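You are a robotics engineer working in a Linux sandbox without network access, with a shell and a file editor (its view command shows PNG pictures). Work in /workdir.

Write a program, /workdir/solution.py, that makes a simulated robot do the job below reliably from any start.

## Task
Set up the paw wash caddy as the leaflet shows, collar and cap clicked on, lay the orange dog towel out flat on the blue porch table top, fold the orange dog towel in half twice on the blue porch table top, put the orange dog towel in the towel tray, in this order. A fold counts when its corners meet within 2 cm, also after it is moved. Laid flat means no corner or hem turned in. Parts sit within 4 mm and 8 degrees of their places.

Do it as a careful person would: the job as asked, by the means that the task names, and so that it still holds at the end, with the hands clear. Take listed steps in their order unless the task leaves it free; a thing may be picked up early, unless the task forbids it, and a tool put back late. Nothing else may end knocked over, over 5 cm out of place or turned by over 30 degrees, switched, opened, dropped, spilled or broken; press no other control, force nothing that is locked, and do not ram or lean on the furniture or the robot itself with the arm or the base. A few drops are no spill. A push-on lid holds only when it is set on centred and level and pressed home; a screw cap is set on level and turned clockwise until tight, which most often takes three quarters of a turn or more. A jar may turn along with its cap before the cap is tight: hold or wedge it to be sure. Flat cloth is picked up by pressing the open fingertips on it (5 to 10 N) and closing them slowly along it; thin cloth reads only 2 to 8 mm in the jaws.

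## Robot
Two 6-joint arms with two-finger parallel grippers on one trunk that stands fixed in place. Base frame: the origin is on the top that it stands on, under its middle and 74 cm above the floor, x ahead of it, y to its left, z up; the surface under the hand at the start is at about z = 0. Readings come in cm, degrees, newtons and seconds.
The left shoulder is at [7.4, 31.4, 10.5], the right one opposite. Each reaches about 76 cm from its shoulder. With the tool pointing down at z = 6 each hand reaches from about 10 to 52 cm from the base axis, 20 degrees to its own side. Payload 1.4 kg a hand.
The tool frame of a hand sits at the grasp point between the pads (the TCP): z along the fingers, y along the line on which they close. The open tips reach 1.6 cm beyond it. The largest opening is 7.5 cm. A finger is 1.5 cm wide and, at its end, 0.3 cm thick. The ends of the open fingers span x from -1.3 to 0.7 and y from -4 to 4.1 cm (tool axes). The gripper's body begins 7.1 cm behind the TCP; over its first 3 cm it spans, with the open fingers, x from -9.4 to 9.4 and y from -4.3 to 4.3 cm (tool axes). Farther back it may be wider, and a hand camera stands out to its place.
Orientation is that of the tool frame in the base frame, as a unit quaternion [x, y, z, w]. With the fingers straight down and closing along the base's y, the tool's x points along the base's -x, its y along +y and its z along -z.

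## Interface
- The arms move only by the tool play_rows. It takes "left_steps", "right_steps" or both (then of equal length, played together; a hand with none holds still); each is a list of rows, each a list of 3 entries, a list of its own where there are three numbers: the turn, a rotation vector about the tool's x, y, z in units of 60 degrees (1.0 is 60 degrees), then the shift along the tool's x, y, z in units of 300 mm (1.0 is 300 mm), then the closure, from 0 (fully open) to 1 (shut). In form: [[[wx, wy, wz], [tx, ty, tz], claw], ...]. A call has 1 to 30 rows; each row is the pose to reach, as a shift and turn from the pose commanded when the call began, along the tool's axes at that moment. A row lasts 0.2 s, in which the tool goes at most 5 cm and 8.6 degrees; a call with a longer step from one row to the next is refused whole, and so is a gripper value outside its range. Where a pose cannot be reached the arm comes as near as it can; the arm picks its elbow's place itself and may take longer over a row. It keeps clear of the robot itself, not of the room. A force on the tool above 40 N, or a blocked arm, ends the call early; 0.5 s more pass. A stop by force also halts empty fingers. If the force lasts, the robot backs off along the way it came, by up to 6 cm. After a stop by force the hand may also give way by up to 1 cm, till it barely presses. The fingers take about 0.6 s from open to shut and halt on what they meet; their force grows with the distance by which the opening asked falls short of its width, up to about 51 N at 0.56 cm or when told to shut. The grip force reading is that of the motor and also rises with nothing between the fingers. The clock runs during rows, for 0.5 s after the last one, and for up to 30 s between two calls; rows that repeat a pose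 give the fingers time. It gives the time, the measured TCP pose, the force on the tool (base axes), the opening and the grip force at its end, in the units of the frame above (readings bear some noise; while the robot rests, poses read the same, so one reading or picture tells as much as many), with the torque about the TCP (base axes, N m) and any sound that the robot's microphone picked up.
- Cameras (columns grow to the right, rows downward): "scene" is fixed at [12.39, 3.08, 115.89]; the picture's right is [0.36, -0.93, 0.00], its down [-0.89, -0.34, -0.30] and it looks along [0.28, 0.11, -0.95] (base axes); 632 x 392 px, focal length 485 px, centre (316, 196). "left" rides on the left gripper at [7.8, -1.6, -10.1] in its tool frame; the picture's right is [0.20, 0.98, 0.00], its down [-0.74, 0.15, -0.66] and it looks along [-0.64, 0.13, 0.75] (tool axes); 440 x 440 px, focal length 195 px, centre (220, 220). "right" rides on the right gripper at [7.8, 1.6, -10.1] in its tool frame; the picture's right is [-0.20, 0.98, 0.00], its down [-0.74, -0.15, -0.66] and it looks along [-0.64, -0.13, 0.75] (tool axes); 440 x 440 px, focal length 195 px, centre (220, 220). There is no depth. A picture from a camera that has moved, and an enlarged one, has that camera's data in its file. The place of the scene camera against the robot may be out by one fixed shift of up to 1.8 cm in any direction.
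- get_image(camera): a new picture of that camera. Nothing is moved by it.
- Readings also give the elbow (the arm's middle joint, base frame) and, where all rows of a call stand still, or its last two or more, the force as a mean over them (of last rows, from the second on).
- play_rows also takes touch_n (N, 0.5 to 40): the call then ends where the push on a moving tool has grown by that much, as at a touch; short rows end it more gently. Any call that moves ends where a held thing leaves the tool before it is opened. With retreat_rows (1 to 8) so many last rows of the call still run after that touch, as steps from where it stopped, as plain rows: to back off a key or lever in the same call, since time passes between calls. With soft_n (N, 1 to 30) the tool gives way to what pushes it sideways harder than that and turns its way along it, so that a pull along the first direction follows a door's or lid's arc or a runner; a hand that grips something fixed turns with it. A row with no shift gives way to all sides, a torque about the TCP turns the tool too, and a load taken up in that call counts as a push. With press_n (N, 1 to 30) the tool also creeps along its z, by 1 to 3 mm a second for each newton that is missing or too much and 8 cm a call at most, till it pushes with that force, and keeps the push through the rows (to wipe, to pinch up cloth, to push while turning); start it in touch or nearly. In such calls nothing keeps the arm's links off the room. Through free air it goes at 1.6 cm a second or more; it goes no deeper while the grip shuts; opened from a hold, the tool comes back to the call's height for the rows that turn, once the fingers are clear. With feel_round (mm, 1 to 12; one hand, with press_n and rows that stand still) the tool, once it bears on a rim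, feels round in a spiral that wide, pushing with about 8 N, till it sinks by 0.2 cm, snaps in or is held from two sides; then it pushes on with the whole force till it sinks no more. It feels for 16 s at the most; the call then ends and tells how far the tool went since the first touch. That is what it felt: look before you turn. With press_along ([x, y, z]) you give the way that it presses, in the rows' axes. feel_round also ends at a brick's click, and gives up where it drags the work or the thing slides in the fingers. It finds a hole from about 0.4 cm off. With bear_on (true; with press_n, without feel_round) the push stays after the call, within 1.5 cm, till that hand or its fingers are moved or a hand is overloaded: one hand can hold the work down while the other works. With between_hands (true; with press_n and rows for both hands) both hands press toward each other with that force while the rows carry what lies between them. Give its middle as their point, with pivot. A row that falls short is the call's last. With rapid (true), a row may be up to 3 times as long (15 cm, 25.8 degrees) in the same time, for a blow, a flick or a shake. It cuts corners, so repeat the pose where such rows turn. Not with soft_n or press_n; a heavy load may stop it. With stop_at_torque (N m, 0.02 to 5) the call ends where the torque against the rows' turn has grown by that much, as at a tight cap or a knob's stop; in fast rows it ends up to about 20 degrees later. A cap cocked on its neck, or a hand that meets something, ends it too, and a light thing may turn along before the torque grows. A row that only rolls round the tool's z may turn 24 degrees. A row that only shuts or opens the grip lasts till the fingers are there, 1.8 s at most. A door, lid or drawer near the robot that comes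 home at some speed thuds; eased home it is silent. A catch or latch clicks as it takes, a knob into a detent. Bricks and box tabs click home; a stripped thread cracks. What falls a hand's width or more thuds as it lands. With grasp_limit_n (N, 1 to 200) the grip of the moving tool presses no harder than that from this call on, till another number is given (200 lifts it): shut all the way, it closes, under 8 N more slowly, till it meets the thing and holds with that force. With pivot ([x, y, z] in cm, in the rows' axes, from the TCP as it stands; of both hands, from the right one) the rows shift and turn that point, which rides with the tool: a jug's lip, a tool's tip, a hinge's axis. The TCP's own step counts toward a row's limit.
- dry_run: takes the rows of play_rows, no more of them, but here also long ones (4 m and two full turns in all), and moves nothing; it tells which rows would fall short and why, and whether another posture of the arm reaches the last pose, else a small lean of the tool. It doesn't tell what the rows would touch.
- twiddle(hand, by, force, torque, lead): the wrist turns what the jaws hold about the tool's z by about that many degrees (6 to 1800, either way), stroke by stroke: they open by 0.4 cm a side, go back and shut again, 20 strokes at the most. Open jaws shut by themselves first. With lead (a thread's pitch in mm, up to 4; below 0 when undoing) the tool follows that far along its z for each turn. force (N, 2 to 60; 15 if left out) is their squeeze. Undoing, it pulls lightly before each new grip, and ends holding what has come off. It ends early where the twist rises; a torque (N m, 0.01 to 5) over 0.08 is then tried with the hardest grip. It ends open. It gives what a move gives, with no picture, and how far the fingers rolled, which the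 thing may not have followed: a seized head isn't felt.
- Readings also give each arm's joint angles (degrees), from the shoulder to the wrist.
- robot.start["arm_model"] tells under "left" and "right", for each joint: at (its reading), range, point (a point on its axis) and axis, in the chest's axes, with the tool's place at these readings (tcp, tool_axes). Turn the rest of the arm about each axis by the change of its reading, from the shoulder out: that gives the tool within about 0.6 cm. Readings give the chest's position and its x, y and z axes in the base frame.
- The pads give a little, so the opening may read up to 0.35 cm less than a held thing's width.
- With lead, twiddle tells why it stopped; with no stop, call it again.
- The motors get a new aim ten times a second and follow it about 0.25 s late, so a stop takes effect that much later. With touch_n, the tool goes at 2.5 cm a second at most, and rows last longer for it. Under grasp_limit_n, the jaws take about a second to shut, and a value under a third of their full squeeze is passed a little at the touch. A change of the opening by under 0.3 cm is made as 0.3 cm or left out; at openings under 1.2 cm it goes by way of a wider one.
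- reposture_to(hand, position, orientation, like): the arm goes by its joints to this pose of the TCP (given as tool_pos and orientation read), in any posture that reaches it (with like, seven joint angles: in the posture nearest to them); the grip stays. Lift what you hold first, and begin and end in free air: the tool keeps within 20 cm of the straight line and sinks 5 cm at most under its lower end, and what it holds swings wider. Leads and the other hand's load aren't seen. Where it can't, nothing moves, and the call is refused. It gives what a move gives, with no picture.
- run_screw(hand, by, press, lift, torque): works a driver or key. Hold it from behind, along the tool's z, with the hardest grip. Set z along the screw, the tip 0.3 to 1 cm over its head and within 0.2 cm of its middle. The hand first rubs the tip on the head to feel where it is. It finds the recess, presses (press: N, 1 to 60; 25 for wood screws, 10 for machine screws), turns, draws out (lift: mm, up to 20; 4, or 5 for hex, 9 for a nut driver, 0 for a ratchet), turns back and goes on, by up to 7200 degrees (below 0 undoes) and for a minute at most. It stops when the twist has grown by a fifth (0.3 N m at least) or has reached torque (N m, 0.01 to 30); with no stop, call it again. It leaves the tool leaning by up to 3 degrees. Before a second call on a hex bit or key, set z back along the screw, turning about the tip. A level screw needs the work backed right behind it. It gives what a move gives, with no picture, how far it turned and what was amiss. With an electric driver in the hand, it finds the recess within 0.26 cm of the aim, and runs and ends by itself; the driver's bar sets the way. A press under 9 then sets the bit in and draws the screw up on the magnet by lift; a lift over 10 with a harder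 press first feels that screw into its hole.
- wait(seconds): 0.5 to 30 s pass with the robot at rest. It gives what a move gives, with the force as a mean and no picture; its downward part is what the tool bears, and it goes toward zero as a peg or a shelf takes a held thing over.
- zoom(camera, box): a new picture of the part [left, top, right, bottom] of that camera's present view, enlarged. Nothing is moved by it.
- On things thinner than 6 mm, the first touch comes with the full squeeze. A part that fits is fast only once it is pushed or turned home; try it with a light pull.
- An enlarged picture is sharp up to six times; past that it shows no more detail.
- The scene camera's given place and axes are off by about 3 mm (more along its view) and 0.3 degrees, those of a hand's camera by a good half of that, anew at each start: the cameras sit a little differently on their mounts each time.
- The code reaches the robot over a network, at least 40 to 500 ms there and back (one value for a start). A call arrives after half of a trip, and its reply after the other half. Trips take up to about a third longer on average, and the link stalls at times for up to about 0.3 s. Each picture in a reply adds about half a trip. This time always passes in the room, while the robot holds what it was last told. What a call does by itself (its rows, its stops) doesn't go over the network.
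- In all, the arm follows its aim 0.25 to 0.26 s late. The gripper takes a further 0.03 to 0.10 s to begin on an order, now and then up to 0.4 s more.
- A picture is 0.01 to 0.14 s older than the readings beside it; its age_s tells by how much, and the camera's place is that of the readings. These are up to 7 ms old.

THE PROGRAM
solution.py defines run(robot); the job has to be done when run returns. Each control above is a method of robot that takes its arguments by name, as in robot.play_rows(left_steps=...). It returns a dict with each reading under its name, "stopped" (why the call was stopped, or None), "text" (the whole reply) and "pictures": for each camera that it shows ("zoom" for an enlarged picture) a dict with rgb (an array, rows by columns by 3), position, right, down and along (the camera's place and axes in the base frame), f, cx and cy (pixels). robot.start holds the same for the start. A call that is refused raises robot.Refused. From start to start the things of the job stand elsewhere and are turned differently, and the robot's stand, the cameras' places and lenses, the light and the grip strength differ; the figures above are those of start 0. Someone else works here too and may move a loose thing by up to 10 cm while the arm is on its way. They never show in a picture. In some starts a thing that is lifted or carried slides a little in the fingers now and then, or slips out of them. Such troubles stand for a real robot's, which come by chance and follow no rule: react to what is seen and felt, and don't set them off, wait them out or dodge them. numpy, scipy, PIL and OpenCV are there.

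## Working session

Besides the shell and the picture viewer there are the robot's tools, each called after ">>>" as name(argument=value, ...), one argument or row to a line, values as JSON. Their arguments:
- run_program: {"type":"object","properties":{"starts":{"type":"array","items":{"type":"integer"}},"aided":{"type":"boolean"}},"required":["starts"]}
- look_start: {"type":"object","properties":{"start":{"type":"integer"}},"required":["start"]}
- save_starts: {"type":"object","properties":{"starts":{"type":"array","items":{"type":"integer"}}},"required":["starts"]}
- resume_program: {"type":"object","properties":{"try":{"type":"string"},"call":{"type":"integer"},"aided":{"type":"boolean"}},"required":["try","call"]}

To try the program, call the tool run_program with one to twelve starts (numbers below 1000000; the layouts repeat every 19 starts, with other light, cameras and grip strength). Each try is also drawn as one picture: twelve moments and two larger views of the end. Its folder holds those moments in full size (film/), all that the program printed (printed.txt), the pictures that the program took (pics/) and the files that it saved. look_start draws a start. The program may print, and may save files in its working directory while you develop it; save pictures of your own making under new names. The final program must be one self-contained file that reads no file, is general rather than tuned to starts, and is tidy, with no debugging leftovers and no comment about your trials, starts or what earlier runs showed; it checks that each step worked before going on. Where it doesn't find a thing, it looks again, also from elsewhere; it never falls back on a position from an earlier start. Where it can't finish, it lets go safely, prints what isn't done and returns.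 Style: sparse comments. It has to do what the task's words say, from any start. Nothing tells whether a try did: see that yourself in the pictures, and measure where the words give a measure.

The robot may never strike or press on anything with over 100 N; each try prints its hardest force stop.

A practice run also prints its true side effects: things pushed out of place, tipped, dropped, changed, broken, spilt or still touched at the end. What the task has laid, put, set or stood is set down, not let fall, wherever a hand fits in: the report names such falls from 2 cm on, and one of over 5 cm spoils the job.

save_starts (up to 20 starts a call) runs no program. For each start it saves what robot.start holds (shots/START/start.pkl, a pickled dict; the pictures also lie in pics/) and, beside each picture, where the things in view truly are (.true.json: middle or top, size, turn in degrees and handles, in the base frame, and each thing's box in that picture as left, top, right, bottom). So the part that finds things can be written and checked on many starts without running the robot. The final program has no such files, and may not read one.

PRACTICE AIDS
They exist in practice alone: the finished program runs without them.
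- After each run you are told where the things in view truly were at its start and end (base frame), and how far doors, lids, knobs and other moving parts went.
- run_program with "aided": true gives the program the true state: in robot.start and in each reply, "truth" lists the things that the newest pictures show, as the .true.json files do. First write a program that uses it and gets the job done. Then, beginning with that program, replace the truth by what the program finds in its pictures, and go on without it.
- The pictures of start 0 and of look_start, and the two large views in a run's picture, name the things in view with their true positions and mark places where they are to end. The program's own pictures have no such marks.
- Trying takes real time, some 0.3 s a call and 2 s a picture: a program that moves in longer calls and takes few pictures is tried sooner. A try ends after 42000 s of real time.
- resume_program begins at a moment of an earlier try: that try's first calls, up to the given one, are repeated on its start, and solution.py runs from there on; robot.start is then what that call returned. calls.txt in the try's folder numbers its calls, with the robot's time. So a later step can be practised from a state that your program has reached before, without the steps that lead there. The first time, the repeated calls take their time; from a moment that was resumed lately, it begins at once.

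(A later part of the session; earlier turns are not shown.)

```bash
cd /workdir && cat src/r_fold.py src/s_run.py
```

```text
# How far from the hem and from the side the cloth is pinned, the slant to the hem, the opening, the hand's tilt,
# the push, and the least that the cloth reads in the jaws.
Scoop = collections.namedtuple('Scoop', 'depth inset slant span tilt force least')
SCOOPS = {1: Scoop(2.85, 3.4, 0, 4.1, 8, 12, 0.2), 2: Scoop(3.3, 4.6, 0, 4.5, 8, 6, 0.33), 4: Scoop(5.7, 0, 33, 6.85, 13, 10, 0.75)}
# The free fingertip's way, as distance beyond the hem and added tilt. At a single hem it rises, so that the hem climbs it.
STROKES = {1: [(0.75, 1), (0.3, 1), (-0.05, -6), (-0.05, -14), (-0.4, -22), (-0.75, -24), (-1.1, -22), (-9, -16), (-9, -8)],
           2: [(0.7, 2), (0.15, 4), (-0.4, 6), (-0.9, 8), (-1.4, 10), (-1.95, 12), (-2.5, 14), (-9, 16), (-9, 16)],
           4: [(0.7, 1), (0.0, 2), (-0.7, 3), (-1.4, 4), (-2.1, 6), (-2.8, 8), (-3.5, 10), (-4.2, 10), (-9, 10), (-9, 10)]}
# The second fold shifts the layers against each other; the first one allows for half of that.
SHIFT, SKEW = (0.95, 0.6), (0.4, 1.0)
HAUL, DOWN = (6, 11.5), [(11.5, 11.8), (7, 8.8), (4, 5.8), (2, 3.8), (0, 1.1)]
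BACK, END_Y, TRAY_TILT, TRAIL = 30, 2, 14, 28
TAUT, STUB = 0.2, 1.5
# How far from the tray's middle the towel is laid, to leave its corners in view.
ROOM = (1.0, 1.4)
OVER = (0.35, -0.2)
# The second fold's way, as distance from the far end and height: up over the strip, then down.
RISE, FALL = [(33, 7.9), (26, 14.4), (18, 17.4), (12, 14.9)], [(7, 11.2), (3, 7.2), (1, 4.4)]
INTO_TRAY = [(18, 22), (16, 19), (10.5, 15.5), (5, 10), (1.5, 5.5), (0, 2.6)]
# How near the corners have to meet, and the error of measuring that. By the number of layers, how far a hem may lie within the outline.
MEET, DOUBT, LEDGE = 2.0, 0.14, {2: 3.5, 4: 7.0}
# Views of a stack of corners: heading against its diagonal, slope and distance.
ALL_ROUND = [(0, 55, 16)] + [(a, 33, 14) for a in np.linspace(-90, 90, 9)]
TRAY_AREA = grid((20, 56), (-48, -24), 6, 2.0)


class Folder(Spreader):
    """Folds the flat towel, near hem onto far hem and left end onto right end, and puts it away."""

    def sight_corner(self, arm, guess, a, b, layers, slack=2.5):
        """The corner whose hems run along about a and b, as a camera has it, or None."""
        size = vec(-8 - slack, 8 + slack)
        sheet = Sheet(guess[0] + size, guess[1] + size)
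        sheet.red = ((sheet.X - guess) @ a > 0) & ((sheet.X - guess) @ b > 0)
        e = self.cloth_view(arm, guess + 2 * (a + b), 4 + slack)
        rim = sheet.add(e, layers).rim[sheet.sure]
        rim = rim[np.linalg.norm(rim - guess, axis=1) < slack]
        seen = sheet.corner(rim[np.argmin(rim @ (a + b))], a, b) if len(rim) else None
        dbg('corner', arm and arm.side, guess[:2], None if seen is None else (seen - guess)[:2], 'tip', arm and self.tip(arm))  #DBG
        dbg_corner(e.view, sheet, seen, 0.3 * layers, arm)  #DBG
        return seen

    def refine(self, arm, guess, *how):
        seen = self.sight_corner(arm, guess, *how)
        return guess if seen is None else seen

    def take_hem(self, corners, inward, along, layers):
        """Scoops up a hem beside its corners. Gives how the hands are turned, the points held and the corners as seen."""
        depth, inset, slant, span, tilt, force, least = SCOOPS[layers]
        ways = {arm: inward * np.cos(np.radians(slant)) + along[arm] * np.sin(np.radians(slant)) for arm in corners}
        turns, corners = {}, dict(corners)
        for arm, c in corners.items():
            options = self.stances(arm, c + inset * along[arm] + (depth - span / 2) * ways[arm], -ways[arm], tilt, 0 if slant else 20)
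            if not options:
                raise Failed(f'the {arm.side} hand cannot reach the hem')
            turns[arm] = options[0][1]

        def grasps():
            return {arm: (c + depth * ways[arm] + inset * along[arm], turns[arm], -ways[arm]) for arm, c in corners.items()}

        self.hover(grasps(), span)
        self.poise(grasps(), span, 2.5 if layers == 1 else 7)
        for arm, c in corners.items():
            for camera in (arm, None):
                seen = self.sight_corner(camera, c, inward, along[arm], layers)
                if seen is not None:
                    corners[arm] = seen if layers < 4 else (seen + c) / 2
                    break
            else:
                raise Failed('the corner of the towel is not where it was')
        self.poise(grasps(), span, 1.5 + layers * LAYER)
        held = self.pin(grasps(), span, force, 0.3 * layers)
        dbg('holds', *[np.array([inward, along[arm]]) @ (p - corners[arm]) for arm, p in held.items()]); dbg('held at', *held.values())  #DBG
        strokes = {arm: np.array([(span, 0)] + [(np.clip((p - corners[arm]) @ ways[arm] + d, 0, span), more) for d, more in STROKES[layers]])
                   for arm, p in held.items()}
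        self.sweep(grasps(), strokes, 0.3 * layers)
        if min(arm.opening for arm in corners) < least:
            self.let_go({arm: -way for arm, way in ways.items()}, span)
            raise Failed('the fingers missed the hem')
        self.snap('shut', corners)  #DBG
        dbg_state(self, 'shut', False)  #DBG
        return turns, held, corners

    def drop_hem(self, arms, way, layers):
        """Lets a held hem fall that way; the fingers leave the cloth before the hand moves aside."""
        span, turns = min(OPEN, SCOOPS[layers].span + 0.6), {arm: arm.pose()[:3, :3] for arm in arms}
        self.snap('down', arms)  #DBG
        dbg_state(self, 'down', False)  #DBG
        self.play({arm: [arm.aim] * 2 for arm in arms}, {arm: 1 - (0.8 + 0.4 * layers) / OPEN for arm in arms})
        dbg('release tilt', *[np.degrees(np.arcsin(-R[:, 2] @ way)) for R in turns.values()])  #DBG
        if min(-R[:, 2] @ way for R in turns.values()) > 0.55:
            self.lead_through({arm: [self.tip(arm) + d * way + z * UP for d, z in ((1.5, 0.3), (span, 1.0))] for arm in arms}, turns, 1.0)
        else:
            self.glide({arm: [self.leaning(arm, self.tip(arm) + d * way + z * UP, turns[arm]) for d, z in ((0.3, 0.7), (span / 2, 1.5))]
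                        for arm in arms}, 0.8, span * vec(0.5, 0.7, 0.85, 1))
        self.lead_through({arm: [self.tip(arm) + z * UP for z in (3, 8)] for arm in arms}, turns, 2.0)

    def place_tips(self, goals, turns, speed=1.0):
        """Brings the tips to these points and makes up for what they fall short."""
        aims = dict(goals)
        for attempt in range(2):
            self.lead_through({arm: [p] for arm, p in aims.items()}, turns, speed)
            off = {arm: goals[arm] - self.tip(arm) for arm in goals}
            dbg('placed', *off.values())  #DBG
            if max(np.linalg.norm(d[:2]) for d in off.values()) < 0.3:
                break
            aims = {arm: aims[arm] + 0.6 * np.clip(off[arm], -1, 1) for arm in goals}

    @staticmethod
    def axes(C):
        """The ways from the near side to the far one, and from the right end to the left one."""
        v = unit(C[0] + C[1] - C[2] - C[3])
        return np.cross(v, UP), v

    def fold_across(self, C):
        """Lifts the near hem till the far one has slid within easy reach, and lays it on that."""
        left, right = self.arms
        u, v = self.axes(C)
        along = {arm: -arm.out * v for arm in self.arms}
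        turns, held, near = self.take_hem({left: C[0], right: C[3]}, u, along, 1)
        insets = {arm: (held[arm] - near[arm]) @ along[arm] for arm in self.arms}
        half = (np.linalg.norm(C[0] - C[3]) - sum(insets.values())) / 2 + TAUT
        middle = (self.tip(left) + self.tip(right)) / 2 * [1, 1, 0]
        anchor = self.home - HAUL[0] * ALONG
        self.lead_through({arm: [c + arm.out * half * v for c in (middle + 3 * UP, anchor + HAUL[1] * UP)] for arm in self.arms}, turns, 2.0)
        far = {arm: anchor + 19 * u + arm.out * LONG / 2 * v for arm in self.arms}

        def look(slack):
            for arm in self.arms:
                far[arm] = self.refine(arm, far[arm], -u, along[arm], 1, slack)

        def route(steps):
            return {arm: [far[arm] + (SKEW[arm is right] - STUB - d) * u + insets[arm] * along[arm]
                          + (h + SKEW[arm is right] * d / 24) * UP - SHIFT[arm is right] * (1 - d / 24) * v for d, h in steps]
                    for arm in self.arms}

        look(6.0)
        self.lead_through(route(DOWN[:2]), turns, 1.5)
        look(2.5)
        turns = {arm: about(v, SCOOPS[1].tilt + 10) @ turns[arm] for arm in self.arms}
        self.lead_through(route(DOWN[2:-1]), turns, 1.5)
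        look(1.5)
        self.snap('mid', self.arms)  #DBG
        self.place_tips({arm: p[0] for arm, p in route(DOWN[-1:]).items()}, turns)
        self.drop_hem(self.arms, u, 1)

    def fold_along(self, C):
        """Draws the strip to the left till the left hand reaches its right end, and lays the left end on that."""
        arm = self.left
        u, v = self.axes(C)
        turns, held, _ = self.take_hem({arm: C[1] + 0.7 * v}, -v, {arm: -u}, 2)
        a, b = (C[1] - held[arm]) @ v, (C[1] - held[arm]) @ u
        start, slide = self.tip(arm) * [1, 1, 0], max(2.5, END_Y - C[2, 1])
        inward = min(0.0, self.outline('caddy')[:, 0].min() - 4.5 - C[1, 0]) * ALONG
        self.lead_through({arm: [start + 2 * v + 2 * UP, start + slide * v + inward + 3 * UP]}, turns, 2.0)
        guess = C[2] + slide * v
        end = self.sight_corner(None, guess, v, -u, 2, 6) if self.in_plain_view(guess + grid((-6, 2), (-2, 6), 2)) else None
        if end is None:
            self.look_down_on(self.right, guess)
            end = self.sight_corner(self.right, guess, v, -u, 2, 6)
            self.park([self.right], TOWEL_AREA)
        if end is None:
            raise Failed('the end of the towel is not where it was')
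        dbg_state(self, 'drag', False)  #DBG
        line = (self.tip(arm) - end + b * u) * [1, 1, 0]
        dbg('a', a, 'a_eff', LONG - np.linalg.norm(line), 'b', b, arm.opening)  #DBG
        turns = {arm: about(UP, heading(line) - heading(v)) @ turns[arm]}
        u, v = np.cross(unit(line), UP), unit(line)

        def route(steps):
            return {arm: [end + (a + d - OVER[1]) * v - (b + OVER[0]) * u + h * UP for d, h in steps]}

        self.lead_through(route(RISE), turns, 2.0)
        end = (end + self.refine(arm, end, v, -u, 2)) / 2
        turns = {arm: about(u, SCOOPS[2].tilt + BACK) @ turns[arm]}
        self.lead_through(route(RISE[-1:] + FALL[:2]), turns, 1.5)
        dbg('third', self.refine(arm, end, v, -u, 2, 1.5), end)  #DBG
        self.lead_through(route(FALL[2:]), turns, 1.5)
        self.place_tips({arm: route([(0, 1.9)])[arm][0]}, turns)
        self.drop_hem([arm], -v, 2)

    def stow(self, C):
        """Takes the folded towel by its four corners, turns it a quarter and lays it down into the tray."""
        arm = self.right
        if self.moved('tray'):
            self.fence_tray()
        u, v = self.axes(C)
        turns, held, _ = self.take_hem({arm: C[2] - 0.2 * v}, v, {arm: -u}, 4)
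        p, R = self.tip(arm) * [1, 1, 0], turns[arm]
        tray = self.place('tray')
        swing = wrap(heading(tray[:3, 0] * np.sign(tray[0, 0])) - heading(v))
        S, trail, way = about(UP, swing), about(UP, TRAIL) @ v, about(UP, SCOOPS[4].slant) @ v
        goal = tray[:3, 3] * [1, 1, 0] + S @ (held[arm] - C[2] + (ROOM[1] - LONG / 4) * v + (SHORT / 4 - ROOM[0]) * u)
        here, there = p + 8 * trail + 25 * UP, goal + INTO_TRAY[0][0] * S @ trail + 25 * UP
        self.lead_through({arm: [p + 5 * UP, p + 2 * trail + 13 * UP, here]}, turns, 1.5)
        dbg_state(self, 'hang', False); dbg('opening', arm.opening)  #DBG
        self.carry({arm: [self.leaning(arm, here + t * (there - here), about(UP, t * swing) @ R) for t in (0.25, 0.5, 0.75, 1)]}, 2.0)
        self.lead_through({arm: [goal + d * S @ trail + h * UP for d, h in INTO_TRAY]},
                          {arm: S @ about(square_to(way), TRAY_TILT) @ R}, 1.2)
        dbg('opening', arm.opening)  #DBG
        self.drop_hem([arm], -S @ way, 4)

    def sight_stack(self, arm, C, k, layers, floor=0.0):
        """The cloth's own corners that lie by corner k of its outline C, as far as they show from all round."""
        c, inward = C[k] + (floor + 0.1 + layers * LAYER / 2) * UP, heading(unit(C[k - 1] - C[k]) + unit(C[k - 3] - C[k]))
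        views = []
        for yaw, slope, far in [(arm.bearing(c) - inward, 85, 20)] + ALL_ROUND:
            q = self.close_view(arm, c, inward + yaw, slope, far, ['towel'])
            if q is not None:
                self.travel(arm, q, 0, ignore=['towel'] if views else [])
                views.append(self.look(arm, c, 6))
        self.look_down_on(arm, c)
        dbg_round(self, arm, views, c, inward, 'tray' if floor else 'quarter' if layers == 4 else 'half_' + arm.side)  #DBG
        if len(views) < 2:
            raise Failed('the corners of the towel lie out of sight')
        return find_corners(views, c, inward, layers)

    def check_fold(self, layers, leeway):
        """Makes sure that the corners meet. Gives the outline's corners, the open ones set amid the cloth's own."""
        sheet = self.see_towel(layers)
        dbg_state(self, {2: 'half', 4: 'quarter'}[layers]); dbg_keep(self, {2: 'half', 4: 'quarter'}[layers])  #DBG
        if not sheet.is_folded(LONG * 2 / layers, SHORT / 2) or sheet.ledge() > LEDGE[layers]:
            raise Failed('the fold is not straight')
        outline, C = sheet.corners(), sheet.corners()
        for arm, k, least in {2: [(self.left, 1, 2), (self.right, 2, 1)], 4: [(self.right, 2, 3)]}[layers]:
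            stack = self.sight_stack(arm, outline, k, layers)
            if len(stack) < max(1, least - 2 * leeway) or breadth(stack) > MEET + leeway:
                raise Failed('the corners of the fold do not meet')
            C[k] = stack.mean(0) * [1, 1, 0]
            if layers == 2:
                self.park([arm], TOWEL_AREA)
        return C

    def check_tray(self, leeway):
        """Makes sure that the towel lies in the tray with its corners together. Tells if that is beyond doubt."""
        sheet, tray = self.see_towel(4, TRAY_AREA), self.place('tray')
        inside = (np.abs(apply(inv(tray), sheet.rim)[:, :2]) < Tray.half).all(1)
        dbg('stowed?', inside.mean(), sheet.area, sheet.box()[:, :2].round(1).tolist()); dbg_state(self, 'tray'); dbg_keep(self, 'tray')  #DBG
        if inside.mean() < 0.9 or sheet.area > 1.3 * LONG * SHORT / 4:
            raise Failed('the towel does not lie folded in the tray')
        C = sheet.box() if sheet.corners() is None else sheet.corners()
        stack = self.sight_stack(self.right, C, np.argmin(C @ tray[:3, :2].sum(1) * np.sign(tray[0, 0])), 4, 0.4)
        self.park([self.right], TRAY_AREA)
        if len(stack) < 4 - 2 * leeway or breadth(stack) > MEET - DOUBT + leeway:
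            raise Failed('the corners do not meet in the tray')
        return len(stack) == 4 and breadth(stack) < MEET

    def step(self, move, layers, leeway):
        """Checks a fold and makes the next move; again if that went wrong and the fold is still whole."""
        for attempt in range(4):
            C = self.check_fold(layers, leeway)
            self.done = STEPS[:2 + layers // 2]
            try:
                return move(C)
            except Failed as why:
                print('Folding the towel goes on after this:', why)
                dbg('FAILED', why)  #DBG
        raise Failed('the folded towel could not be taken')

    def put_towel_away(self):
        """Takes the towel through its steps; where one has not worked, it is laid flat again."""
        self.choose_place()
        for attempt in range(20):
            leeway = np.interp(attempt, [8, 14, 19], [0, 0.1, 1])
            self.done = STEPS[:1]
            sheet = self.spread()
            self.done = STEPS[:2]
            dbg_state(self, 'flat'); dbg_keep(self, 'flat')  #DBG
            try:
                self.fold_across(sheet.corners())
                self.step(self.fold_along, 2, leeway)
                self.step(self.stow, 4, leeway)
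                self.done = STEPS if self.check_tray(leeway) else STEPS[:-1]
                return
            except Failed as why:
                print('Folding the towel begins again after this:', why)
                dbg('FAILED', why)  #DBG
        raise Failed('the towel did not stay folded')
STEPS = ['setting up the caddy', 'laying the towel flat', 'the first fold', 'the second fold', 'putting the towel in the tray']


def give_up(worker):
    """Sets down whatever the hands still hold and lifts them clear."""
    try:
        if worker.holds():
            worker.set_down()
        worker.hold(None, None)
        worker.free_hands()
    except Failed as why:
        print('The hands could not be cleared:', why)


def run(robot):
    worker = Folder(robot)
    try:
        worker.ready_left()
        worker.assemble()
        worker.done.append(STEPS[0])
        worker.ready_right()
        dbg_keep(worker, 'both')  #DBG
        worker.put_towel_away()
        print('Done:', ', '.join(worker.done))
    except Exception as why:
        print('Stopped:', why)
        import traceback; dbg('STOPPED', traceback.format_exc())  #DBG
        print('Not done:', ', '.join(step for step in STEPS if step not in worker.done))
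        give_up(worker)
```

```bash
cd /workdir && cat src/p_cloth.py src/h_stack.py
```

```text
SPAN = 4.0
TOWEL_AREA = grid((20, 56), (-26, 22), 6, 2.0)


def middle_of(grasp, z, opening):
    """The middle between the fingertips. grasp: (point, turn, way); one tip is over that point, the other lies that way."""
    p, R, way = grasp
    jaw = R[:, 1] * np.sign(R[:, 1] @ way) * opening
    return vec(p[0], p[1], max(z, -jaw[2])) + jaw / 2


class Draper(Fitter):
    """Moves that handle cloth."""
    dice = np.random.default_rng(0)

    def tip(self, arm):
        T = arm.pose()
        return T[:3, 3] - tip_pose(np.zeros(3), T[:3, :3])[:3, 3]

    def stances(self, arm, p, across, tilt, slack=20):
        """Turns of the hand for a pinch at p whose jaws close along `across`, best first: (rating, R)."""
        out = []
        for off in range(-slack, slack + 1, 10):
            for yaw in heading(across) + off + vec(90, -90):
                for pitch in (0, 8, -8, 16, -16, 24, 32, 38) if abs(wrap(yaw - arm.bearing(p))) < 115 else ():
                    R = about(np.cross(UP, toward(heading(across) + off)), tilt) @ hand_pose(p, yaw, pitch)[:3, :3]
                    q = arm.ik(tip_pose(p * [1, 1, 0], R), margin=8)
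                    high = None if q is None else arm.ik(tip_pose(vec(p[0], p[1], 4), R), q, margin=4)
                    if high is not None:
                        room = self.clear(arm, [q], 4.0, ['towel'])
                        out.append((min(room, 1.5) - 3 * max(0, 0.5 - room) - 0.02 * abs(off) - 0.008 * abs(pitch)
                                    - 0.002 * abs(q[5]), R))
        return sorted(out, key=lambda o: -o[0])

    @staticmethod
    def finger_pose(grasp, z, opening):
        return tip_pose(middle_of(grasp, z, opening), grasp[1])

    def hover(self, grasps, span):
        for arm, (p, R, way) in grasps.items():
            self.travel(arm, arm.ik(self.leaning(arm, vec(p[0], p[1], 9) + way * span / 2, R)), 1 - span / OPEN)

    def poise(self, grasps, span, z):
        self.lead_through({arm: [middle_of(grasp, z, span)] for arm, grasp in grasps.items()},
                          {arm: grasp[1] for arm, grasp in grasps.items()}, 2.0)

    def pin(self, grasps, span, force, top):
        """Presses one fingertip of each hand on the cloth. Gives the points pressed."""
        self.glide({arm: [self.finger_pose(grasp, top - 0.1, span)] for arm, grasp in grasps.items()}, 0.7)
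        push = {arm: arm.strain(arm.q, self.tip(arm), -force * UP) for arm in grasps}
        self.play({arm: [arm.aim + t * push[arm] for t in (0.3, 0.6, 1)] for arm in grasps})
        if max(self.tip(arm)[2] for arm in grasps) > 2.1:
            self.play({arm: [arm.q + t * (arm.aim - arm.q) for t in (0.6, 0.3, 0)] for arm in grasps})
            raise Failed('something hard lies under the cloth')
        return {arm: self.tip(arm) - R[:, 1] * np.sign(R[:, 1] @ way) * span / 2 for arm, (_, R, way) in grasps.items()}

    def sweep(self, grasps, strokes, top):
        """Sweeps the free fingertips up to the pressing ones. strokes: rows of opening and of tilt added to the hand's."""
        rows, done = {}, 1
        for arm, (p, R, way) in grasps.items():
            for share in (1, 0.85, 0.7, 0.5, 0):
                q = [arm.ik(self.finger_pose((p, about(square_to(way), share * tilt) @ R, way), top, max(width, 0.5)), arm.q, -3)
                     for width, tilt in strokes[arm]]
                if all(x is not None for x in q):
                    break
            else:
                raise Failed(f'the {arm.side} hand cannot reach the towel')
            dbg('share', share)  #DBG
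            rows[arm] = [arm.aim + x - q[0] for x in q + 2 * q[-1:]]
        for lead_in in (0, 3, 3):
            todo = {arm: [*np.linspace(arm.aim, rows[arm][done], lead_in + 2)[1:-1], *rows[arm][done:]] for arm in grasps}
            widths = {arm: np.r_[[strokes[arm][done, 0]] * lead_in, strokes[arm][done:, 0]] for arm in grasps}
            if 'left the tool' not in (self.play(todo, {arm: 1 - widths[arm] / OPEN for arm in grasps})['stopped'] or ''):
                break
            done = max(1, min(np.sum(strokes[arm][:, 0] > arm.opening) for arm in grasps))
        dbg('shut', *[np.r_[self.tip(a) - grasps[a][0], a.opening, _STATE['reply'][a.side + '_gripper_force']] for a in grasps])  #DBG
        self.play({arm: [arm.q + t * (arm.aim - arm.q) for t in (0.5, 0, 0)] for arm in grasps}, {arm: 1 for arm in grasps})
        dbg('grip', *[a.opening for a in grasps])  #DBG

    def pinch(self, grasps):
        """Picks up a pleat of flat cloth; a hand that misses tries again a little farther in."""
        todo = grasps
        for force, dip in ((8, 8), (13, 4), (13, 12)):
            self.poise(todo, SPAN, 2.5)
            pressed = self.pin(todo, SPAN, force, 0.3)
            dbg('pressed', *[np.r_[pressed[a] - todo[a][0], a.force[2]] for a in todo])  #DBG
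            self.sweep(todo, {arm: np.linspace((SPAN, 0), (0, dip), 9) for arm in todo}, 0.3)
            todo = {arm: (p - 0.7 * way, R, way) for arm, (p, R, way) in todo.items() if arm.opening < 0.22}
            if not todo:
                return
            self.let_go({arm: grasp[2] for arm, grasp in todo.items()}, SPAN, (2.5,))
        self.let_go({arm: grasp[2] for arm, grasp in grasps.items()})
        raise Failed('the fingers missed the towel')

    def snap(self, name, arms):  #DBG
        for arm in arms:  #DBG
            dbg_img(name + '_' + arm.side, self.look(arm, self.tip(arm), 4.5).rgb)  #DBG

    @staticmethod
    def has_cloth(arm):
        return arm.claw > 0.95 and arm.opening > 0.1

    def carry(self, routes, speed=2.5):
        """Moves the hands through their lists of poses, also on after a layer has slid out of a pinch."""
        first = next(iter(routes))
        holding = [arm for arm in routes if self.has_cloth(arm)]
        for attempt in range(3):
            P = np.array([T[:3, 3] for T in [first.pose()] + routes[first]])
            stopped = self.glide(routes, speed)['stopped']
            if not all(self.has_cloth(arm) for arm in holding):
                raise Failed('the towel slipped out of the fingers')
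            if not stopped:
                return
            if 'left the tool' not in stopped:
                break
            far = np.linalg.norm(P - first.pose()[:3, 3], axis=1)
            leg = np.argmin(far[:-1] + far[1:] - np.linalg.norm(np.diff(P, axis=0), axis=1))
            routes = {arm: poses[leg:] for arm, poses in routes.items()}
        raise Failed(f'a hand was stopped: {stopped}')

    def glide(self, routes, speed, openings=None):
        """Moves the hands together through their lists of poses. openings: of the jaws, row by row."""
        for arm in routes:
            if not arm.synced:
                self.sync(arm)
        paths, last = {arm: [] for arm in routes}, {arm: arm.q for arm in routes}
        for goals in zip(*routes.values()):
            legs = {arm: (arm.pose(last[arm]), T) for arm, T in zip(routes, goals)}
            n = int(max(max(far / speed, angle / 5) for far, angle in (gap(*leg) for leg in legs.values()))) + 1
            for arm, leg in legs.items():
                for t in np.arange(1, n + 1) / n:
                    last[arm] = self.line(arm, [blend(*leg, t)], 99, last[arm])[-1]
                    paths[arm].append(last[arm])
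        aims = {arm: [arm.aim] + self.lead(arm, path) for arm, path in paths.items()}
        rows = {arm: [] for arm in routes}
        for k in range(1, len(aims[arm])):
            n = int(max(max(far / 4.8, angle / 8) for far, angle in
                        (gap(arm.chain(q[k - 1])[0], arm.chain(q[k])[0]) for arm, q in aims.items()))) + 1
            for arm, q in aims.items():
                rows[arm] += [q[k - 1] + (q[k] - q[k - 1]) * t / n for t in range(1, n + 1)]
        if openings is None:
            return self.play(rows)
        return self.play({arm: r + r[-1:] * (len(openings) - len(r)) for arm, r in rows.items()},
                         {arm: 1 - openings / OPEN for arm in rows})

    def lead_through(self, routes, turns, speed=2.5):
        """routes: {arm: points for the tips}; turns: {arm: how the hand is turned, if it can be}."""
        self.carry({arm: [self.leaning(arm, p, turns[arm]) for p in points] for arm, points in routes.items()}, speed)

    def let_go(self, ways, span=SPAN, heights=(3, 9)):
        """Opens each hand by moving only the finger that lies its way from the other, and lifts it."""
        aside = {arm: [self.leaning(arm, self.tip(arm) + way * span / 2, arm.pose()[:3, :3])] for arm, way in ways.items()}
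        self.glide(aside, span / 7.9, span * vec(0, 0.3, 0.55, 0.8, 1))
        self.lead_through({arm: [self.tip(arm) + z * UP for z in heights] for arm in ways},
                          {arm: arm.pose()[:3, :3] for arm in ways}, 2.0)

    def withdraw(self, arm):
        """Opens a hand where it is and lifts it."""
        if not arm.synced:
            self.sync(arm)
        if arm.opening < SPAN - 1:
            self.grip(arm, SPAN)
        if self.tip(arm)[2] < 7:
            self.follow(arm, [self.upward(arm, arm.q, arm.pose()[2, 3] + z) for z in (3, 6, 9)], 2.0)

    def free_hands(self):
        """Lays down what the hands still hold, well within the table, and lifts them."""
        holding = [arm for arm in self.arms if self.has_cloth(arm)]
        for arm in self.arms:
            if arm not in holding:
                self.withdraw(arm)
                if holding:
                    self.park([arm], TOWEL_AREA)
        if not holding:
            return
        x = self.home[0] + (22 if np.mean([self.tip(arm)[0] for arm in holding]) < self.home[0] + 15 else 7)
        paths = {}
        for arm in holding:
            if not arm.synced:
                self.sync(arm)
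            goal = vec(x, arm.out * np.clip(arm.out * self.tip(arm)[1], 13 if holding[1:] else 9, 14), 0)
            R = hand_pose(goal, arm.bearing(goal), 15)[:3, :3]
            paths[arm] = self.split(arm, [arm.ik(self.leaning(arm, goal + z * UP, R)) for z in (8, 1.5)], 2.0)
        self.play(paths)
        for arm in holding:
            self.withdraw(arm)

    def cloth_view(self, arm=None, at=None, pad=0.0):
        """Evidence in which whatever may hide the towel counts as unknown."""
        e = self.evidence(arm, at, pad)
        for name in self.marks if arm is None else ():
            top = self.outline(name)
            cv2.fillConvexPoly(e.free, cv2.convexHull(e.view.project(np.vstack([top, top * [1, 1, 0]])).astype(np.int32)), 0)
        e.free = np.maximum(e.free, cv2.dilate(e.maps['red'] * e.maps['lit'], np.ones((3, 3))) > 0.9)
        e.free[[0, -1]], e.free[:, [0, -1]] = 0, 0
        for name in self.filled:
            e.explain(PARTS[name], self.places[name])
        return e

    def see_towel(self, layers=1, area=TOWEL_AREA):
        """The towel's outline, from the scene camera and, where that can't see it, from the hands."""
        self.free_hands()
        self.park(self.arms, area)
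        e = self.cloth_view(None, area, 3)
        sheet = Sheet((10, 66), (-56, 56)).add(e, layers)
        if not sheet.sure.all() or sheet.area < 100:
            sheet.add(self.cloth_view(), layers)
        for arm in self.arms:
            for looks in range(3):
                doubt = sheet.rim[~sheet.plain & (arm.out * sheet.rim[:, 1] > 0)]
                if looks == 2 or len(doubt) <= 10 and sheet.area >= 100:
                    break
                self.look_down_on(arm, doubt.mean(0) if sheet.area >= 100 else vec(34, (22 - 16 * looks) * arm.out, 0))
                sheet.add(self.cloth_view(arm), layers)
            if looks:
                self.park([arm], area)
        dbg_sheet(self, sheet, e)  #DBG
        if sheet.area < 100:
            raise Failed('the towel was not found')
        return sheet
PER_CM, HEM = 25, 0.45
ANGLES = np.arange(48) * np.pi / 24


def facing(view, c):
    """The 8 cm round the point c, as a level camera that looks straight at it would show them."""
    z = unit(c - view.eye)
    x = unit(np.cross(z, UP))
    n = 8 * PER_CM
    new = View(None, frame(view.eye, np.c_[x, np.cross(z, x), z]), PER_CM * np.linalg.norm(c - view.eye), (n / 2, n / 2))
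    uv = view.project(view.eye + new.ray(np.dstack(np.meshgrid(range(n), range(n)))))
    new.rgb, new.valid = sample(blurred(view.rgb, 0.25 * view.f / new.f), uv), view.inside(uv, 2)
    return new


def cloth_edges(view):
    """For each of the angles, a map of the thin edges on the cloth that run that way."""
    L = np.log(view.rgb + 10)
    red, rest = L[..., 0], L[..., 1:].mean(2)
    bands = np.dstack([red, 0.5 * rest, 0.7 * (red - rest)])
    gx, gy = (ndimage.gaussian_filter(bands, (0.8, 0.8, 0), order=order) for order in ((0, 1, 0), (1, 0, 0)))
    doubled = ((gx + 1j * gy) ** 2).sum(2)
    size, angle = np.sqrt(np.abs(doubled)) + 1e-6, np.angle(doubled) / 2
    uv, n = np.dstack(np.meshgrid(*[range(len(size))] * 2)), np.dstack([np.cos(angle), np.sin(angle)])
    beside = (sample(size, uv + 2.2 * n) + sample(size, uv - 2.2 * n)) / 2
    crest = size >= np.maximum(sample(size, uv + n), sample(size, uv - n))
    cloth = cv2.dilate(np.float32(ramp(blurred(red - L[..., 1], 1.5), 0.25, 0.45)), np.ones((5, 5)))
    edge = ramp(size - beside, 0.005, 0.024) * ramp(beside / size, 0.7, 0.55) * crest * cloth * view.valid
    return 2 * [cv2.dilate(np.float32(edge * np.exp(-(4 * wrap(angle + np.pi / 2 - a, np.pi)) ** 2)), np.ones((3, 3)))
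                for a in ANGLES[:24]]


def slid(img, d):
    return cv2.warpAffine(img, np.float32([[1, 0, -d[0]], [0, 1, -d[1]]]), img.shape[::-1])


def along_ray(img, angle, near, far):
    """The mean of a map over a piece of the ray that leaves each pixel at this angle."""
    r = int(far + 2)
    y, x = np.mgrid[-r:r + 1, -r:r + 1]
    t, off = x * np.cos(angle) + y * np.sin(angle), y * np.cos(angle) - x * np.sin(angle)
    kernel = ramp(t, near - 0.5, near + 0.5) * ramp(t, far + 0.5, far - 0.5) * ramp(np.abs(off), 1, 0)
    return cv2.filter2D(img, -1, np.float32(kernel / kernel.sum()))


def corner_map(view, c, inward):
    """How much each pixel looks like a corner of the cloth: two hems that end at a short upright edge."""
    edges = cloth_edges(view)
    rays = np.array([along_ray(e, a, 0.07 * PER_CM, 0.5 * PER_CM) for e, a in zip(edges, ANGLES)])
    rays = rays - 1.5 * np.roll(rays, 24, 0)
    up = view.project(c + HEM / 2 * UP) - view.project(c)
    half = np.linalg.norm(up)
    hems = []
    for side in (45, -45):
        ways = np.array([toward(inward + side + a) + b * UP for a in range(-20, 21, 5) for b in np.linspace(-0.6, 0.6, 11)])
        d = view.project(c + 0.5 * ways) - view.project(c)
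        lower = 2 * ramp(unit(c - view.eye) @ toward(inward - side), 0.1, 0.35) * (half > 2.2)
        hems.append(np.max([(slid(rays[k], up) + lower * slid(rays[k], -up)) / (1 + lower)
                            for k in set(np.rint(np.arctan2(d[:, 1], d[:, 0]) / ANGLES[1]).astype(int))], 0, initial=0))
    post = np.minimum(*hems) * (half <= 2.2)
    plumb = round(np.arctan2(-up[1], -up[0]) / ANGLES[1])
    for k in range(plumb - 3, plumb + 4) if half > 2.2 else ():
        short, step = along_ray(edges[k], ANGLES[k], -half / 2, half / 2), 1.8 * half * vec(np.cos(ANGLES[k]), np.sin(ANGLES[k]))
        post = np.maximum(post, along_ray(edges[k], ANGLES[k], 1.2 - half, half - 1.2) - 0.85 * (slid(short, step) + slid(short, -step)))
    score = (((hems[0] + 0.02) ** 0.4 + (hems[1] + 0.02) ** 0.4 + 3 * (post + 0.03) ** 0.4) / 5) ** 2.5
    return np.float32(np.maximum(score - 0.39, 0))


def best_corners(views, maps, shifts, c, step, slack, count):
    """The points near c that most views take for corners, within slack pixels, and their scores."""
    X = c + np.stack(np.meshgrid(*[np.arange(-3, 3.1, step)] * 2, np.arange(-1.8, 2.2, step)), -1).reshape(-1, 3)
    uv = np.array([view.project(X) + shift for view, shift in zip(views, shifts)])
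    votes = np.array([sample(blurred(widened(m ** 1.5, slack), max(1, slack / 2)), at) for m, at in zip(maps, uv)])
    likely = votes.mean(0) >= 0.04 * votes.mean(0).max()
    X, uv, votes = X[likely], uv[:, likely], votes[:, likely]
    found, scores = [], []
    for _ in range(count):
        k = votes.mean(0).argmax()
        found.append(X[k])
        scores.append(votes[:, k].mean() ** (1 / 1.5))
        votes = votes * ramp(np.linalg.norm(uv - uv[:, k, None], axis=2), slack + 2, slack + 6) * (np.linalg.norm(X - X[k], axis=1) > 0.42)
    return np.array(found), np.array(scores)


def widened(img, radius):
    return cv2.dilate(img, cv2.getStructuringElement(cv2.MORPH_ELLIPSE, (2 * round(radius) + 1,) * 2))


def find_corners(views, c, inward, count):
    """Those of the cloth's `count` corners near c that show clearly; the cloth lies toward the heading `inward`."""
    views = [facing(view, c) for view in views]
    maps = [corner_map(view, c, inward) for view in views]
    shifts, tries = np.zeros((len(views), 2)), grid((-36, 36), (-36, 36), 1)[:, :2]
    prior = (1 + (tries ** 2).sum(1) / 36) ** -0.2
    for slack in (8, 5, 3, 2):
        found, scores = best_corners(views, maps, shifts, c, 0.2 if slack > 3 else 0.12, slack, count)
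        shifts = [tries[np.argmax(prior * (scores @ sample(blurred(widened(m, slack / 2), 1.5), view.project(found)[:, None] + tries)))]
                  for view, m in zip(views, maps)]
    found, scores = best_corners(views, maps, shifts, c, 0.1, 2, count)
    dbg('STACK', found.round(2).tolist(), scores, 'breadth', round(breadth(found), 2), 'views', len(views), 'shift', np.abs(shifts).max())  #DBG
    return found[scores > 0.18]


def breadth(points):
    """The greatest level distance between two of these points."""
    return np.linalg.norm(points[:, None, :2] - points[:, :2], axis=2).max(initial=0)
```

```bash
cd /workdir && cat src/q_spread.py src/dbg.py
```

```text
ALONG, ACROSS = vec(1, 0, 0), vec(0, 1, 0)
HANG = 30.0
THICK = 0.58
TILT = -1.5


class Spreader(Draper):
    """Lays the towel out flat: again and again it is lifted by two corners, pulled taut and laid down."""

    def choose_place(self):
        """The middle of the flat towel's near hem: by the table's edge, between the caddy and the tray."""
        self.park(self.arms, TOWEL_AREA)
        X = grid((8, 34), (-10, 24), 0.25).reshape(137, -1, 3)
        eye = self.overlook(self.left, X[::8, 40])
        e = self.evidence(eye)
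        uv = e.view.project(X)
        t = sample(tints(e.view.rgb), uv) - self.tables[eye.side if eye else 'scene']
        votes = sample(e.free, uv) * np.sign(t[..., 1] - t[..., 0] + 0.2)
        self.edge = X[0, np.argmin(np.cumsum(votes.sum(0))), 0]
        between = (self.outline('caddy')[:, 1].min() + self.outline('tray')[:, 1].max()) / 2
        self.home = vec(np.clip(self.edge + 2.5, 20.5, 26), between, 0)
        dbg('edge', self.edge, self.home)  #DBG
        self.posts['towel'] = (37, 0, 32, 5.5)

    def lay_route(self, outward, margin, half):
        """Where the middle between the hands passes: first where the towel is pulled taut, then aslant down to the top."""
        if outward:
            start, end = (vec(x, self.home[1], 0) for x in (max(21.0, self.home[0] - 1), max(51.5, self.home[0] + 29)))
        else:
            start, end = self.home + 31 * ALONG, self.home + margin * ALONG + max(0.0, half + 4 - LONG / 2) * ACROSS
        steps = (0.33 * outward, HANG - outward), (0, 27.5), (0.16, 22.5), (0.53, 11), (0.83, 3), (1, 0.9)
        return [start + t * (end - start) + z * UP for t, z in steps]

    def comb_route(self):
        """A way outward on which the lower hem first sinks past the table's edge and is then drawn up over it."""
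        x, end = max(16.0, self.edge - 3), self.lay_route(True, 0, 0)[-1]
        return [vec(d, end[1], z) for d, z in ((x + 7, 28.5), (x + 2.5, 25), (x, 19), (x + 9, 20), (end[0] - 14, 13), (end[0] - 5, 4))] + [end]

    def apart(self, poses):
        """The least distance between the two arms with the hands at these poses."""
        postures = {arm: arm.ik(T, margin=0) for arm, T in poses.items()}
        (a, r), (b, s) = (join(self.hand(arm, q, SPAN), arm.links(q)) for arm, q in postures.items())
        return (np.linalg.norm(a[:, None] - b, axis=2) - r[:, None] - s).min()

    def can_lay(self, arm, R, route):
        """Tells if the hand, turned by R, gets along the route and keeps clear of things at its end."""
        route = [c + arm.out * 18.5 * ACROSS for c in route]
        if any(abs(wrap(heading(-R[:, 0]) - arm.bearing(p))) > 100 for p in route):
            return False
        try:
            path = [arm.ik(self.leaning(arm, p, R)) for p in route[:3] + route[-2:]]
        except Failed:
            return False
        return self.clear(arm, path, 2.0, ['towel']) > 0.3

    def hanging(self, stops, turns):
        """Poses for both hands. stops: (middle, half the distance of the hands, how far their line is still to turn)."""
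        return {arm: [self.leaning(arm, c + arm.out * h * toward(90 - a), about(UP, -a) @ turns[arm]) for c, h, a in stops]
                for arm in self.arms}

    def lift_route(self, tips, outward):
        """The stops from these two points of the towel up to where it is pulled taut."""
        middle, line = tips.mean(0), tips[0] - tips[1]
        half, swing = np.hypot(*line[:2]) / 2, 90 - heading(line)
        top = self.lay_route(outward, 0, half)[0]
        away = max(0.0, 27 - tips[:, 0].min()) * ALONG
        lifted = middle + away + (HANG - 6) * UP
        return ([(c, half, swing) for c in (middle + 4 * UP, middle + 0.7 * away + 14 * UP, lifted)]
                + [(lifted + t * (top - lifted), half, (1 - t) * swing) for t in (0.33, 0.67, 1)])

    def plan_lift(self, sheet, ends, whim):
        """Pinches at these two corners from which the towel can be laid, or None."""
        ends = sorted(ends, key=lambda p: -p[1])
        far, v = np.linalg.norm(ends[0] - ends[1]), unit(ends[0] - ends[1])
        outward = (sheet.middle - ends[0]) @ square_to(v) > 4 and far < LONG + 2
        grasps, turns = {}, {}
        for arm, tip in zip(self.arms, ends):
            options = []
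            for off in sorted((0, 20, -20, 45, -45, 70, -70), key=lambda a: abs(a) + 100 * whim * self.dice.normal()):
                way = toward(heading(arm.out * v) + off)
                p = sheet.pinch_spot(tip, way, SPAN, self.edge + 2)
                for rating, R in [] if p is None else self.stances(arm, p + SPAN / 2 * way, way, TILT, 0)[:4]:
                    level = hand_pose(p, heading(-R[:, 0]) + 90 - heading(v), 0)[:3, :3]
                    if self.can_lay(arm, level, self.lay_route(outward, 3, 18.5)):
                        options.append((rating - 0.012 * abs(off) - 0.3 * np.linalg.norm(p + SPAN / 2 * way - tip), (p, R, way), level))
                        break
                if options and max(o[0] for o in options) > 0.2 - 2 * whim:
                    break
            if not options or max(o[0] for o in options) < -2.5:
                return None
            _, grasps[arm], turns[arm] = max(options, key=lambda o: o[0])
        stops = self.lift_route(np.array([p for p, _, _ in grasps.values()]), outward)
        try:
            poses = self.hanging(stops + [(self.lay_route(outward, 5, 0)[-1], stops[0][1] + 1, 0)], turns)
        except Failed:
            return None
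        if min(self.apart(dict(zip(poses, pair))) for pair in zip(*poses.values())) < 4.5:
            return None
        return grasps, turns, outward

    def hang_and_lay(self, grasps, turns, outward, margin):
        """Gives how thick the cloth was in each hand."""
        left, right = self.arms
        self.hover(grasps, SPAN)
        self.pinch(grasps)
        thickness = {arm: arm.opening for arm in self.arms}
        stops = self.lift_route(np.array([self.tip(left), self.tip(right)]), outward)
        top, half, swing = stops[-1][0], stops[0][1], stops[0][2]
        self.carry(self.hanging(stops, turns), 3.5)
        while half < 22:
            asked = half + 1.8
            self.carry(self.hanging([(top, asked, 0)], turns), 1.0)
            half = (self.tip(left) - self.tip(right))[1] / 2
            dbg('stretch', round(asked, 1), round(half, 1), left.force[1], right.force[1], left.opening, right.opening)  #DBG
            if half < asked - 0.8:
                break
        route = self.comb_route()
        long_hem = stops[0][1] > 14.5 and 15.8 < half < 19.6
        if outward and long_hem and self.edge > 17.5 and all(self.can_lay(arm, turns[arm], route) for arm in self.arms):
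            half = min(half - 0.5, 19)
            dbg('comb')  #DBG
        else:
            half = min(half - 0.5, 19) if outward else half - 0.5
            route = self.lay_route(outward, margin, half)[1:]
        self.carry(self.hanging([(c, half, 0) for c in route], turns), 2.8)
        self.let_go({arm: about(UP, swing) @ grasps[arm][2] for arm in self.arms})
        return thickness

    def lies_ready(self, sheet):
        if not sheet.is_flat():
            return False
        near = sheet.corners()[[0, 3]] - self.home - np.outer([1, -1], LONG / 2 * ACROSS)
        return -2 < near[:, 0].min() and near[:, 0].max() < 10 and np.ptp(near[:, 0]) < 4 and np.abs(near[:, 1]).max() < 2.8

    def fetch(self, sheet, whim):
        """Lifts the towel by one corner and draws it out where both hands reach it."""
        options = []
        spots = [tip + t * (sheet.middle - tip) for tip, _, _ in sheet.tips() for t in (0, 0.35)]
        for tip, arm, way in itertools.product(spots, self.arms, map(toward, range(0, 360, 45))):
            p = sheet.pinch_spot(tip, way, SPAN, self.edge + 2)
            for rating, R in [] if p is None else self.stances(arm, p + SPAN / 2 * way, way, TILT, 0)[:1]:
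                if rating > -2.5:
                    options.append((rating + 0.05 * np.linalg.norm(p - sheet.middle) - 0.3 * np.linalg.norm(p - tip)
                                    + whim * self.dice.normal(), arm, (p, R, way)))
        if not options:
            raise Failed('the towel is out of reach')
        _, arm, grasp = max(options, key=lambda o: o[0])
        self.hover({arm: grasp}, SPAN)
        self.pinch({arm: grasp})
        top = self.home + 26 * ALONG - 4 * arm.out * ACROSS + HANG * UP
        away = max(0.0, 27 - grasp[0][0]) * ALONG
        self.lead_through({arm: [grasp[0] + t * away + z * UP for t, z in ((0, 4), (0.7, 14), (1, HANG - 6))]}, {arm: grasp[1]}, 3.0)
        self.lead_through({arm: [top]}, {arm: hand_pose(top, arm.bearing(top), 0)[:3, :3]}, 3.0)
        self.free_hands()

    def next_lift(self, sheet, shunned, whim):
        """Lifts the towel by the best two corners in reach. shunned: spots that did no good, each with its weight."""
        def blame(p):
            return sum(weight for spot, weight in shunned if np.linalg.norm(spot - p) < 6.5)

        again = np.interp(sheet.area / LONG / SHORT, [0.65, 0.8], [3, 0.5])
        pairs = [(rating + whim * self.dice.normal() - blame(p) - blame(q) - again * (blame(p) * blame(q) > 0),
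                  sorted((p, q), key=lambda c: -c[1])) for rating, p, q in sheet.pairs()]
        for rating, ends in sorted(pairs, key=lambda o: -o[0])[:10]:
            plan = self.plan_lift(sheet, ends, min(0.5, max(map(blame, ends))))
            dbg('pair', round(rating, 1), *ends, np.linalg.norm(ends[0] - ends[1]), plan and ('outward' if plan[2] else 'toward'))  #DBG
            if plan:
                owed = [blame(p) for p in ends]
                shunned += [(p, 0.3) for p in ends]
                thickness = self.hang_and_lay(*plan, 3 if rating > 4 and sheet.area > LONG * SHORT / 2 else 5)
                shunned[:] = [(self.tip(arm) * [1, 1, 0] + arm.out * ACROSS, 0.7 * old + (0.6 if thickness[arm] > THICK else 0.15))
                              for arm, old in zip(self.arms, owed)]
                return
        shunned.clear()
        self.fetch(sheet, whim)

    def spread(self):
        shunned = []
        for attempt in range(50):
            try:
                sheet = self.see_towel()
                if self.lies_ready(sheet):
                    return sheet
                dbg_keep(self, 'spread')  #DBG
                self.next_lift(sheet, shunned, np.clip(0.08 * (attempt - 4), 0, 0.7))
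            except Failed as why:
                print('Spreading the towel goes on after this:', why)
                dbg('FAILED', why)  #DBG
        raise Failed('the towel does not lie flat')
import pickle, os, json, time as _time
_LOG = open('log.txt', 'w')
_STATE = {'n': 0, 'truth': {}, 't0': _time.time(), 'time': 0}
np.set_printoptions(suppress=True, linewidth=200, precision=2)


def dbg(*a):
    print(f"[{_STATE['n']} t={_STATE['time']:.0f} r={_time.time()-_STATE['t0']:.0f}]", *a, file=_LOG, flush=True)


def dbg_call(body, name, args, reply):
    _STATE['n'] += 1
    _STATE['time'] = reply.get('time', _STATE['time'])
    for t in reply.get('truth', []) or []:
        _STATE['truth'][t['name']] = t
    _STATE['reply'] = reply
    if 'left_moment' in reply:
        _STATE.setdefault('trace', []).append((_STATE['n'], name, [(a.aim.copy(), a.q.copy(), a.force.copy(), np.array(reply[a.side + '_moment']), a.opening) for a in body.arms]))
    known = ('stopped', 'text', 'time', 'truth', 'pictures', 'taken', 'chest position', 'chest axes')
    known += ('stops so far',)
    extra = {k: v for k, v in reply.items() if k not in known and not k.startswith(('left_', 'right_')) and 'joints allow' not in k and 'times; it has' not in k}
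    if reply.get('stopped') or extra:
        dbg('   reply', name, reply.get('stopped'), extra)


def truth(name):
    for k, t in _STATE['truth'].items():
        if name in k:
            return t


def dbg_img(name, img):
    cv2.imwrite(f"d{_STATE['n']:04d}_{name}.jpg", np.ascontiguousarray(img[..., ::-1]), [cv2.IMWRITE_JPEG_QUALITY, 88])


def dbg_save(name, obj):
    pickle.dump(obj, open(f"d{_STATE['n']:04d}_{name}.pkl", 'wb'))


def _register():
    import sys, types
    m = types.ModuleType('<run_path>')
    m.__dict__.update({k: v for k, v in globals().items() if isinstance(v, type)})
    m.__dict__.setdefault('Lab', Folder)
    sys.modules['<run_path>'] = m


def dbg_keep(w, name):
    _register()
    robot, w.robot = w.robot, None
    pickle.dump((w, _STATE['n'], _STATE['truth']), open(f"ck_{name}_{_STATE['n']}.pkl", 'wb'))
    w.robot = robot


def dbg_resume(robot, path, cls=None):
    _register()
    w, _STATE['n'], _STATE['truth'] = pickle.load(open('/workdir/runs/' + path, 'rb'))
    w.robot = robot
    if hasattr(w.survey, 'caddies'):
        w.survey.places = w.survey.__dict__.pop('caddies')
        w.marks, w.index = {'caddy': Caddy(w.filled), 'tray': Tray()}, {'caddy': len(w.survey.places) - 1}
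    if cls:
        w.__class__ = cls
    return w


def dbg_part(name, view, items):
    im = np.ascontiguousarray(view.rgb).copy()
    for part, T in items:
        P = (part.edges if hasattr(part, 'edges') else part.outline)(apply(inv(T), view.eye))[0]
        for u in view.project(apply(T, P)):
            cv2.circle(im, (int(round(u[0] * 4)), int(round(u[1] * 4))), 3, (255, 255, 0), -1, cv2.LINE_AA, 2)
    dbg_img(name, im)


def tilt(T):
    return np.degrees(turn_of(T[:3, :3]))[:2] if abs(T[2, 2]) < 0 else np.degrees(np.arcsin(T[:2, 2]))


def dbg_off(w, name, T):
    t, c = truth({'balm': 'balm stick'}.get(name, name)), truth('caddy')
    if t is None or c is None:
        return None
    return apply(inv(w.caddy), apply(T, PARTS[name].height / 2 * UP)) - (np.array(t['centre']) - np.array(c['centre']) * [1, 1, 0])


def dbg_towel(w, name='', box=None):
    v = w.look(None, box if box is not None else grid((18, 60), (-26, 22), 6, 2.0), 0)
    dbg_img('towel_' + name, v.rgb)
    t = truth('dog towel')
    if t:
        c = np.array(t['own_corners'])
        dbg('towel', name, c.tolist(), 'open', t['lies_open'], 'top', t['top_z'], 'sides', np.linalg.norm(c - np.roll(c, 1, 0), axis=1))
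    return v


def dbg_corners():
    return np.array(truth('dog towel')['own_corners']) * [1, 1, 0] + [.35, .4, 0]


AREA = np.array([(x, y, 2.0) for x in range(22, 59, 6) for y in range(-26, 23, 6)])


def dbg_sheet(w, s, e):
    X = s.X[::2, ::2][int(26/.3):int(90/.3), int(3/.3):int(50/.3)]
    im = np.ascontiguousarray(sample(e.view.rgb, e.view.project(X + 0.3 * UP)))
    px = lambda p: tuple(((p - X[0, 0])[:2] / .3).round().astype(int).tolist())
    for p, k in zip(s.rim[::3], s.sure[::3]):
        if not k:
            cv2.circle(im, px(p), 1, (0, 0, 255), -1)
    for p, a, pl in s.tips():
        cv2.circle(im, px(p), 3, (0, 255, 0), 1)
    dbg_img('sheet', im.transpose(1, 0, 2)[::-1, ::-1])
    t = truth('dog towel')
    if t:
        dbg('towel', np.array(t['own_corners']).tolist(), 'open', t['lies_open'], 'top', t['top_z'])


def dbg_auto(robot, cls):
    import glob
    best = []
    for f in glob.glob('/workdir/runs/*/ck_*.pkl'):
        n = f[:-4].split('_')[-1]
        try:
            times = dict(l.split()[:2] for l in open(os.path.dirname(f) + '/calls.txt') if l[0].isdigit())
            best.append((round(abs(float(times[n]) - robot.start['time']), 1), -os.path.getmtime(f), f))
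        except Exception:
            pass
    d, _, f = min(best)
    w = dbg_resume(robot, f[len('/workdir/runs/'):], cls)
    _STATE['from'] = os.path.basename(f).split('_')[1]
    dbg('resumed', f[len('/workdir/runs/'):], d)
    return w


def dbg_state(w, name, pic=True):
    if pic:
        dbg_img('towel_' + name, w.look(None, grid((20, 54), (-46, 38), 6, 2.0) if name.startswith('tray') else grid((20, 46), (-24, 36), 6, 2.0), 0).rgb)
    t = truth('dog towel')
    if t:
        c = np.array(t['own_corners'])
        dbg('TOWEL', name, c.tolist(), 'top', t['top_z'])
        if name[:4] in ('half', 'quar', 'tray'):
            d = c[:, :2]
            dbg('   A-B', d[0] - d[1], 'D-C', d[3] - d[2], *(('B-C', d[1] - d[2], 'A-D', d[0] - d[3], 'max', np.linalg.norm(d[:, None] - d, axis=2).max().round(2)) if name[:4] != 'half' else ()))


def dbg_corner(view, sheet, seen, z, arm):
    im = np.ascontiguousarray(view.rgb).copy()
    for u in view.project(sheet.rim[sheet.sure][::2] + z * UP):
        cv2.circle(im, (int(u[0]), int(u[1])), 1, (255, 255, 0), -1)
    if seen is not None:
        u = view.project(seen + z * UP)
        cv2.circle(im, (int(u[0]), int(u[1])), 6, (0, 255, 0), 1)
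    dbg_img('corner_' + (arm.side if arm else 'scene'), im)


def dbg_stack(w, name):
    if truth('dog towel'):
        c, arm = dbg_corners().mean(0), w.right
        try:
            w.look_down_on(arm, c)
            v = w.look(arm, c + UP, 6)
            dbg_img('stack_' + name, v.rgb)
            dbg_save('stack_' + name, (v.rgb, v.T, v.f, v.c, np.array(truth('dog towel')['own_corners'])))
        except Failed as why:
            dbg('no stack view', why)


def dbg_round(w, arm, views, c, inward, name):
    t = truth('dog towel')
    dbg('views', name, len(views))
    dbg_save('round_' + name, dict(views=[(0, 0, cv2.imencode('.png', v.rgb)[1], v.T, v.f, v.c) for v in views], c=c, inward=inward,
                                   C=t and np.array(t['own_corners'])))
```

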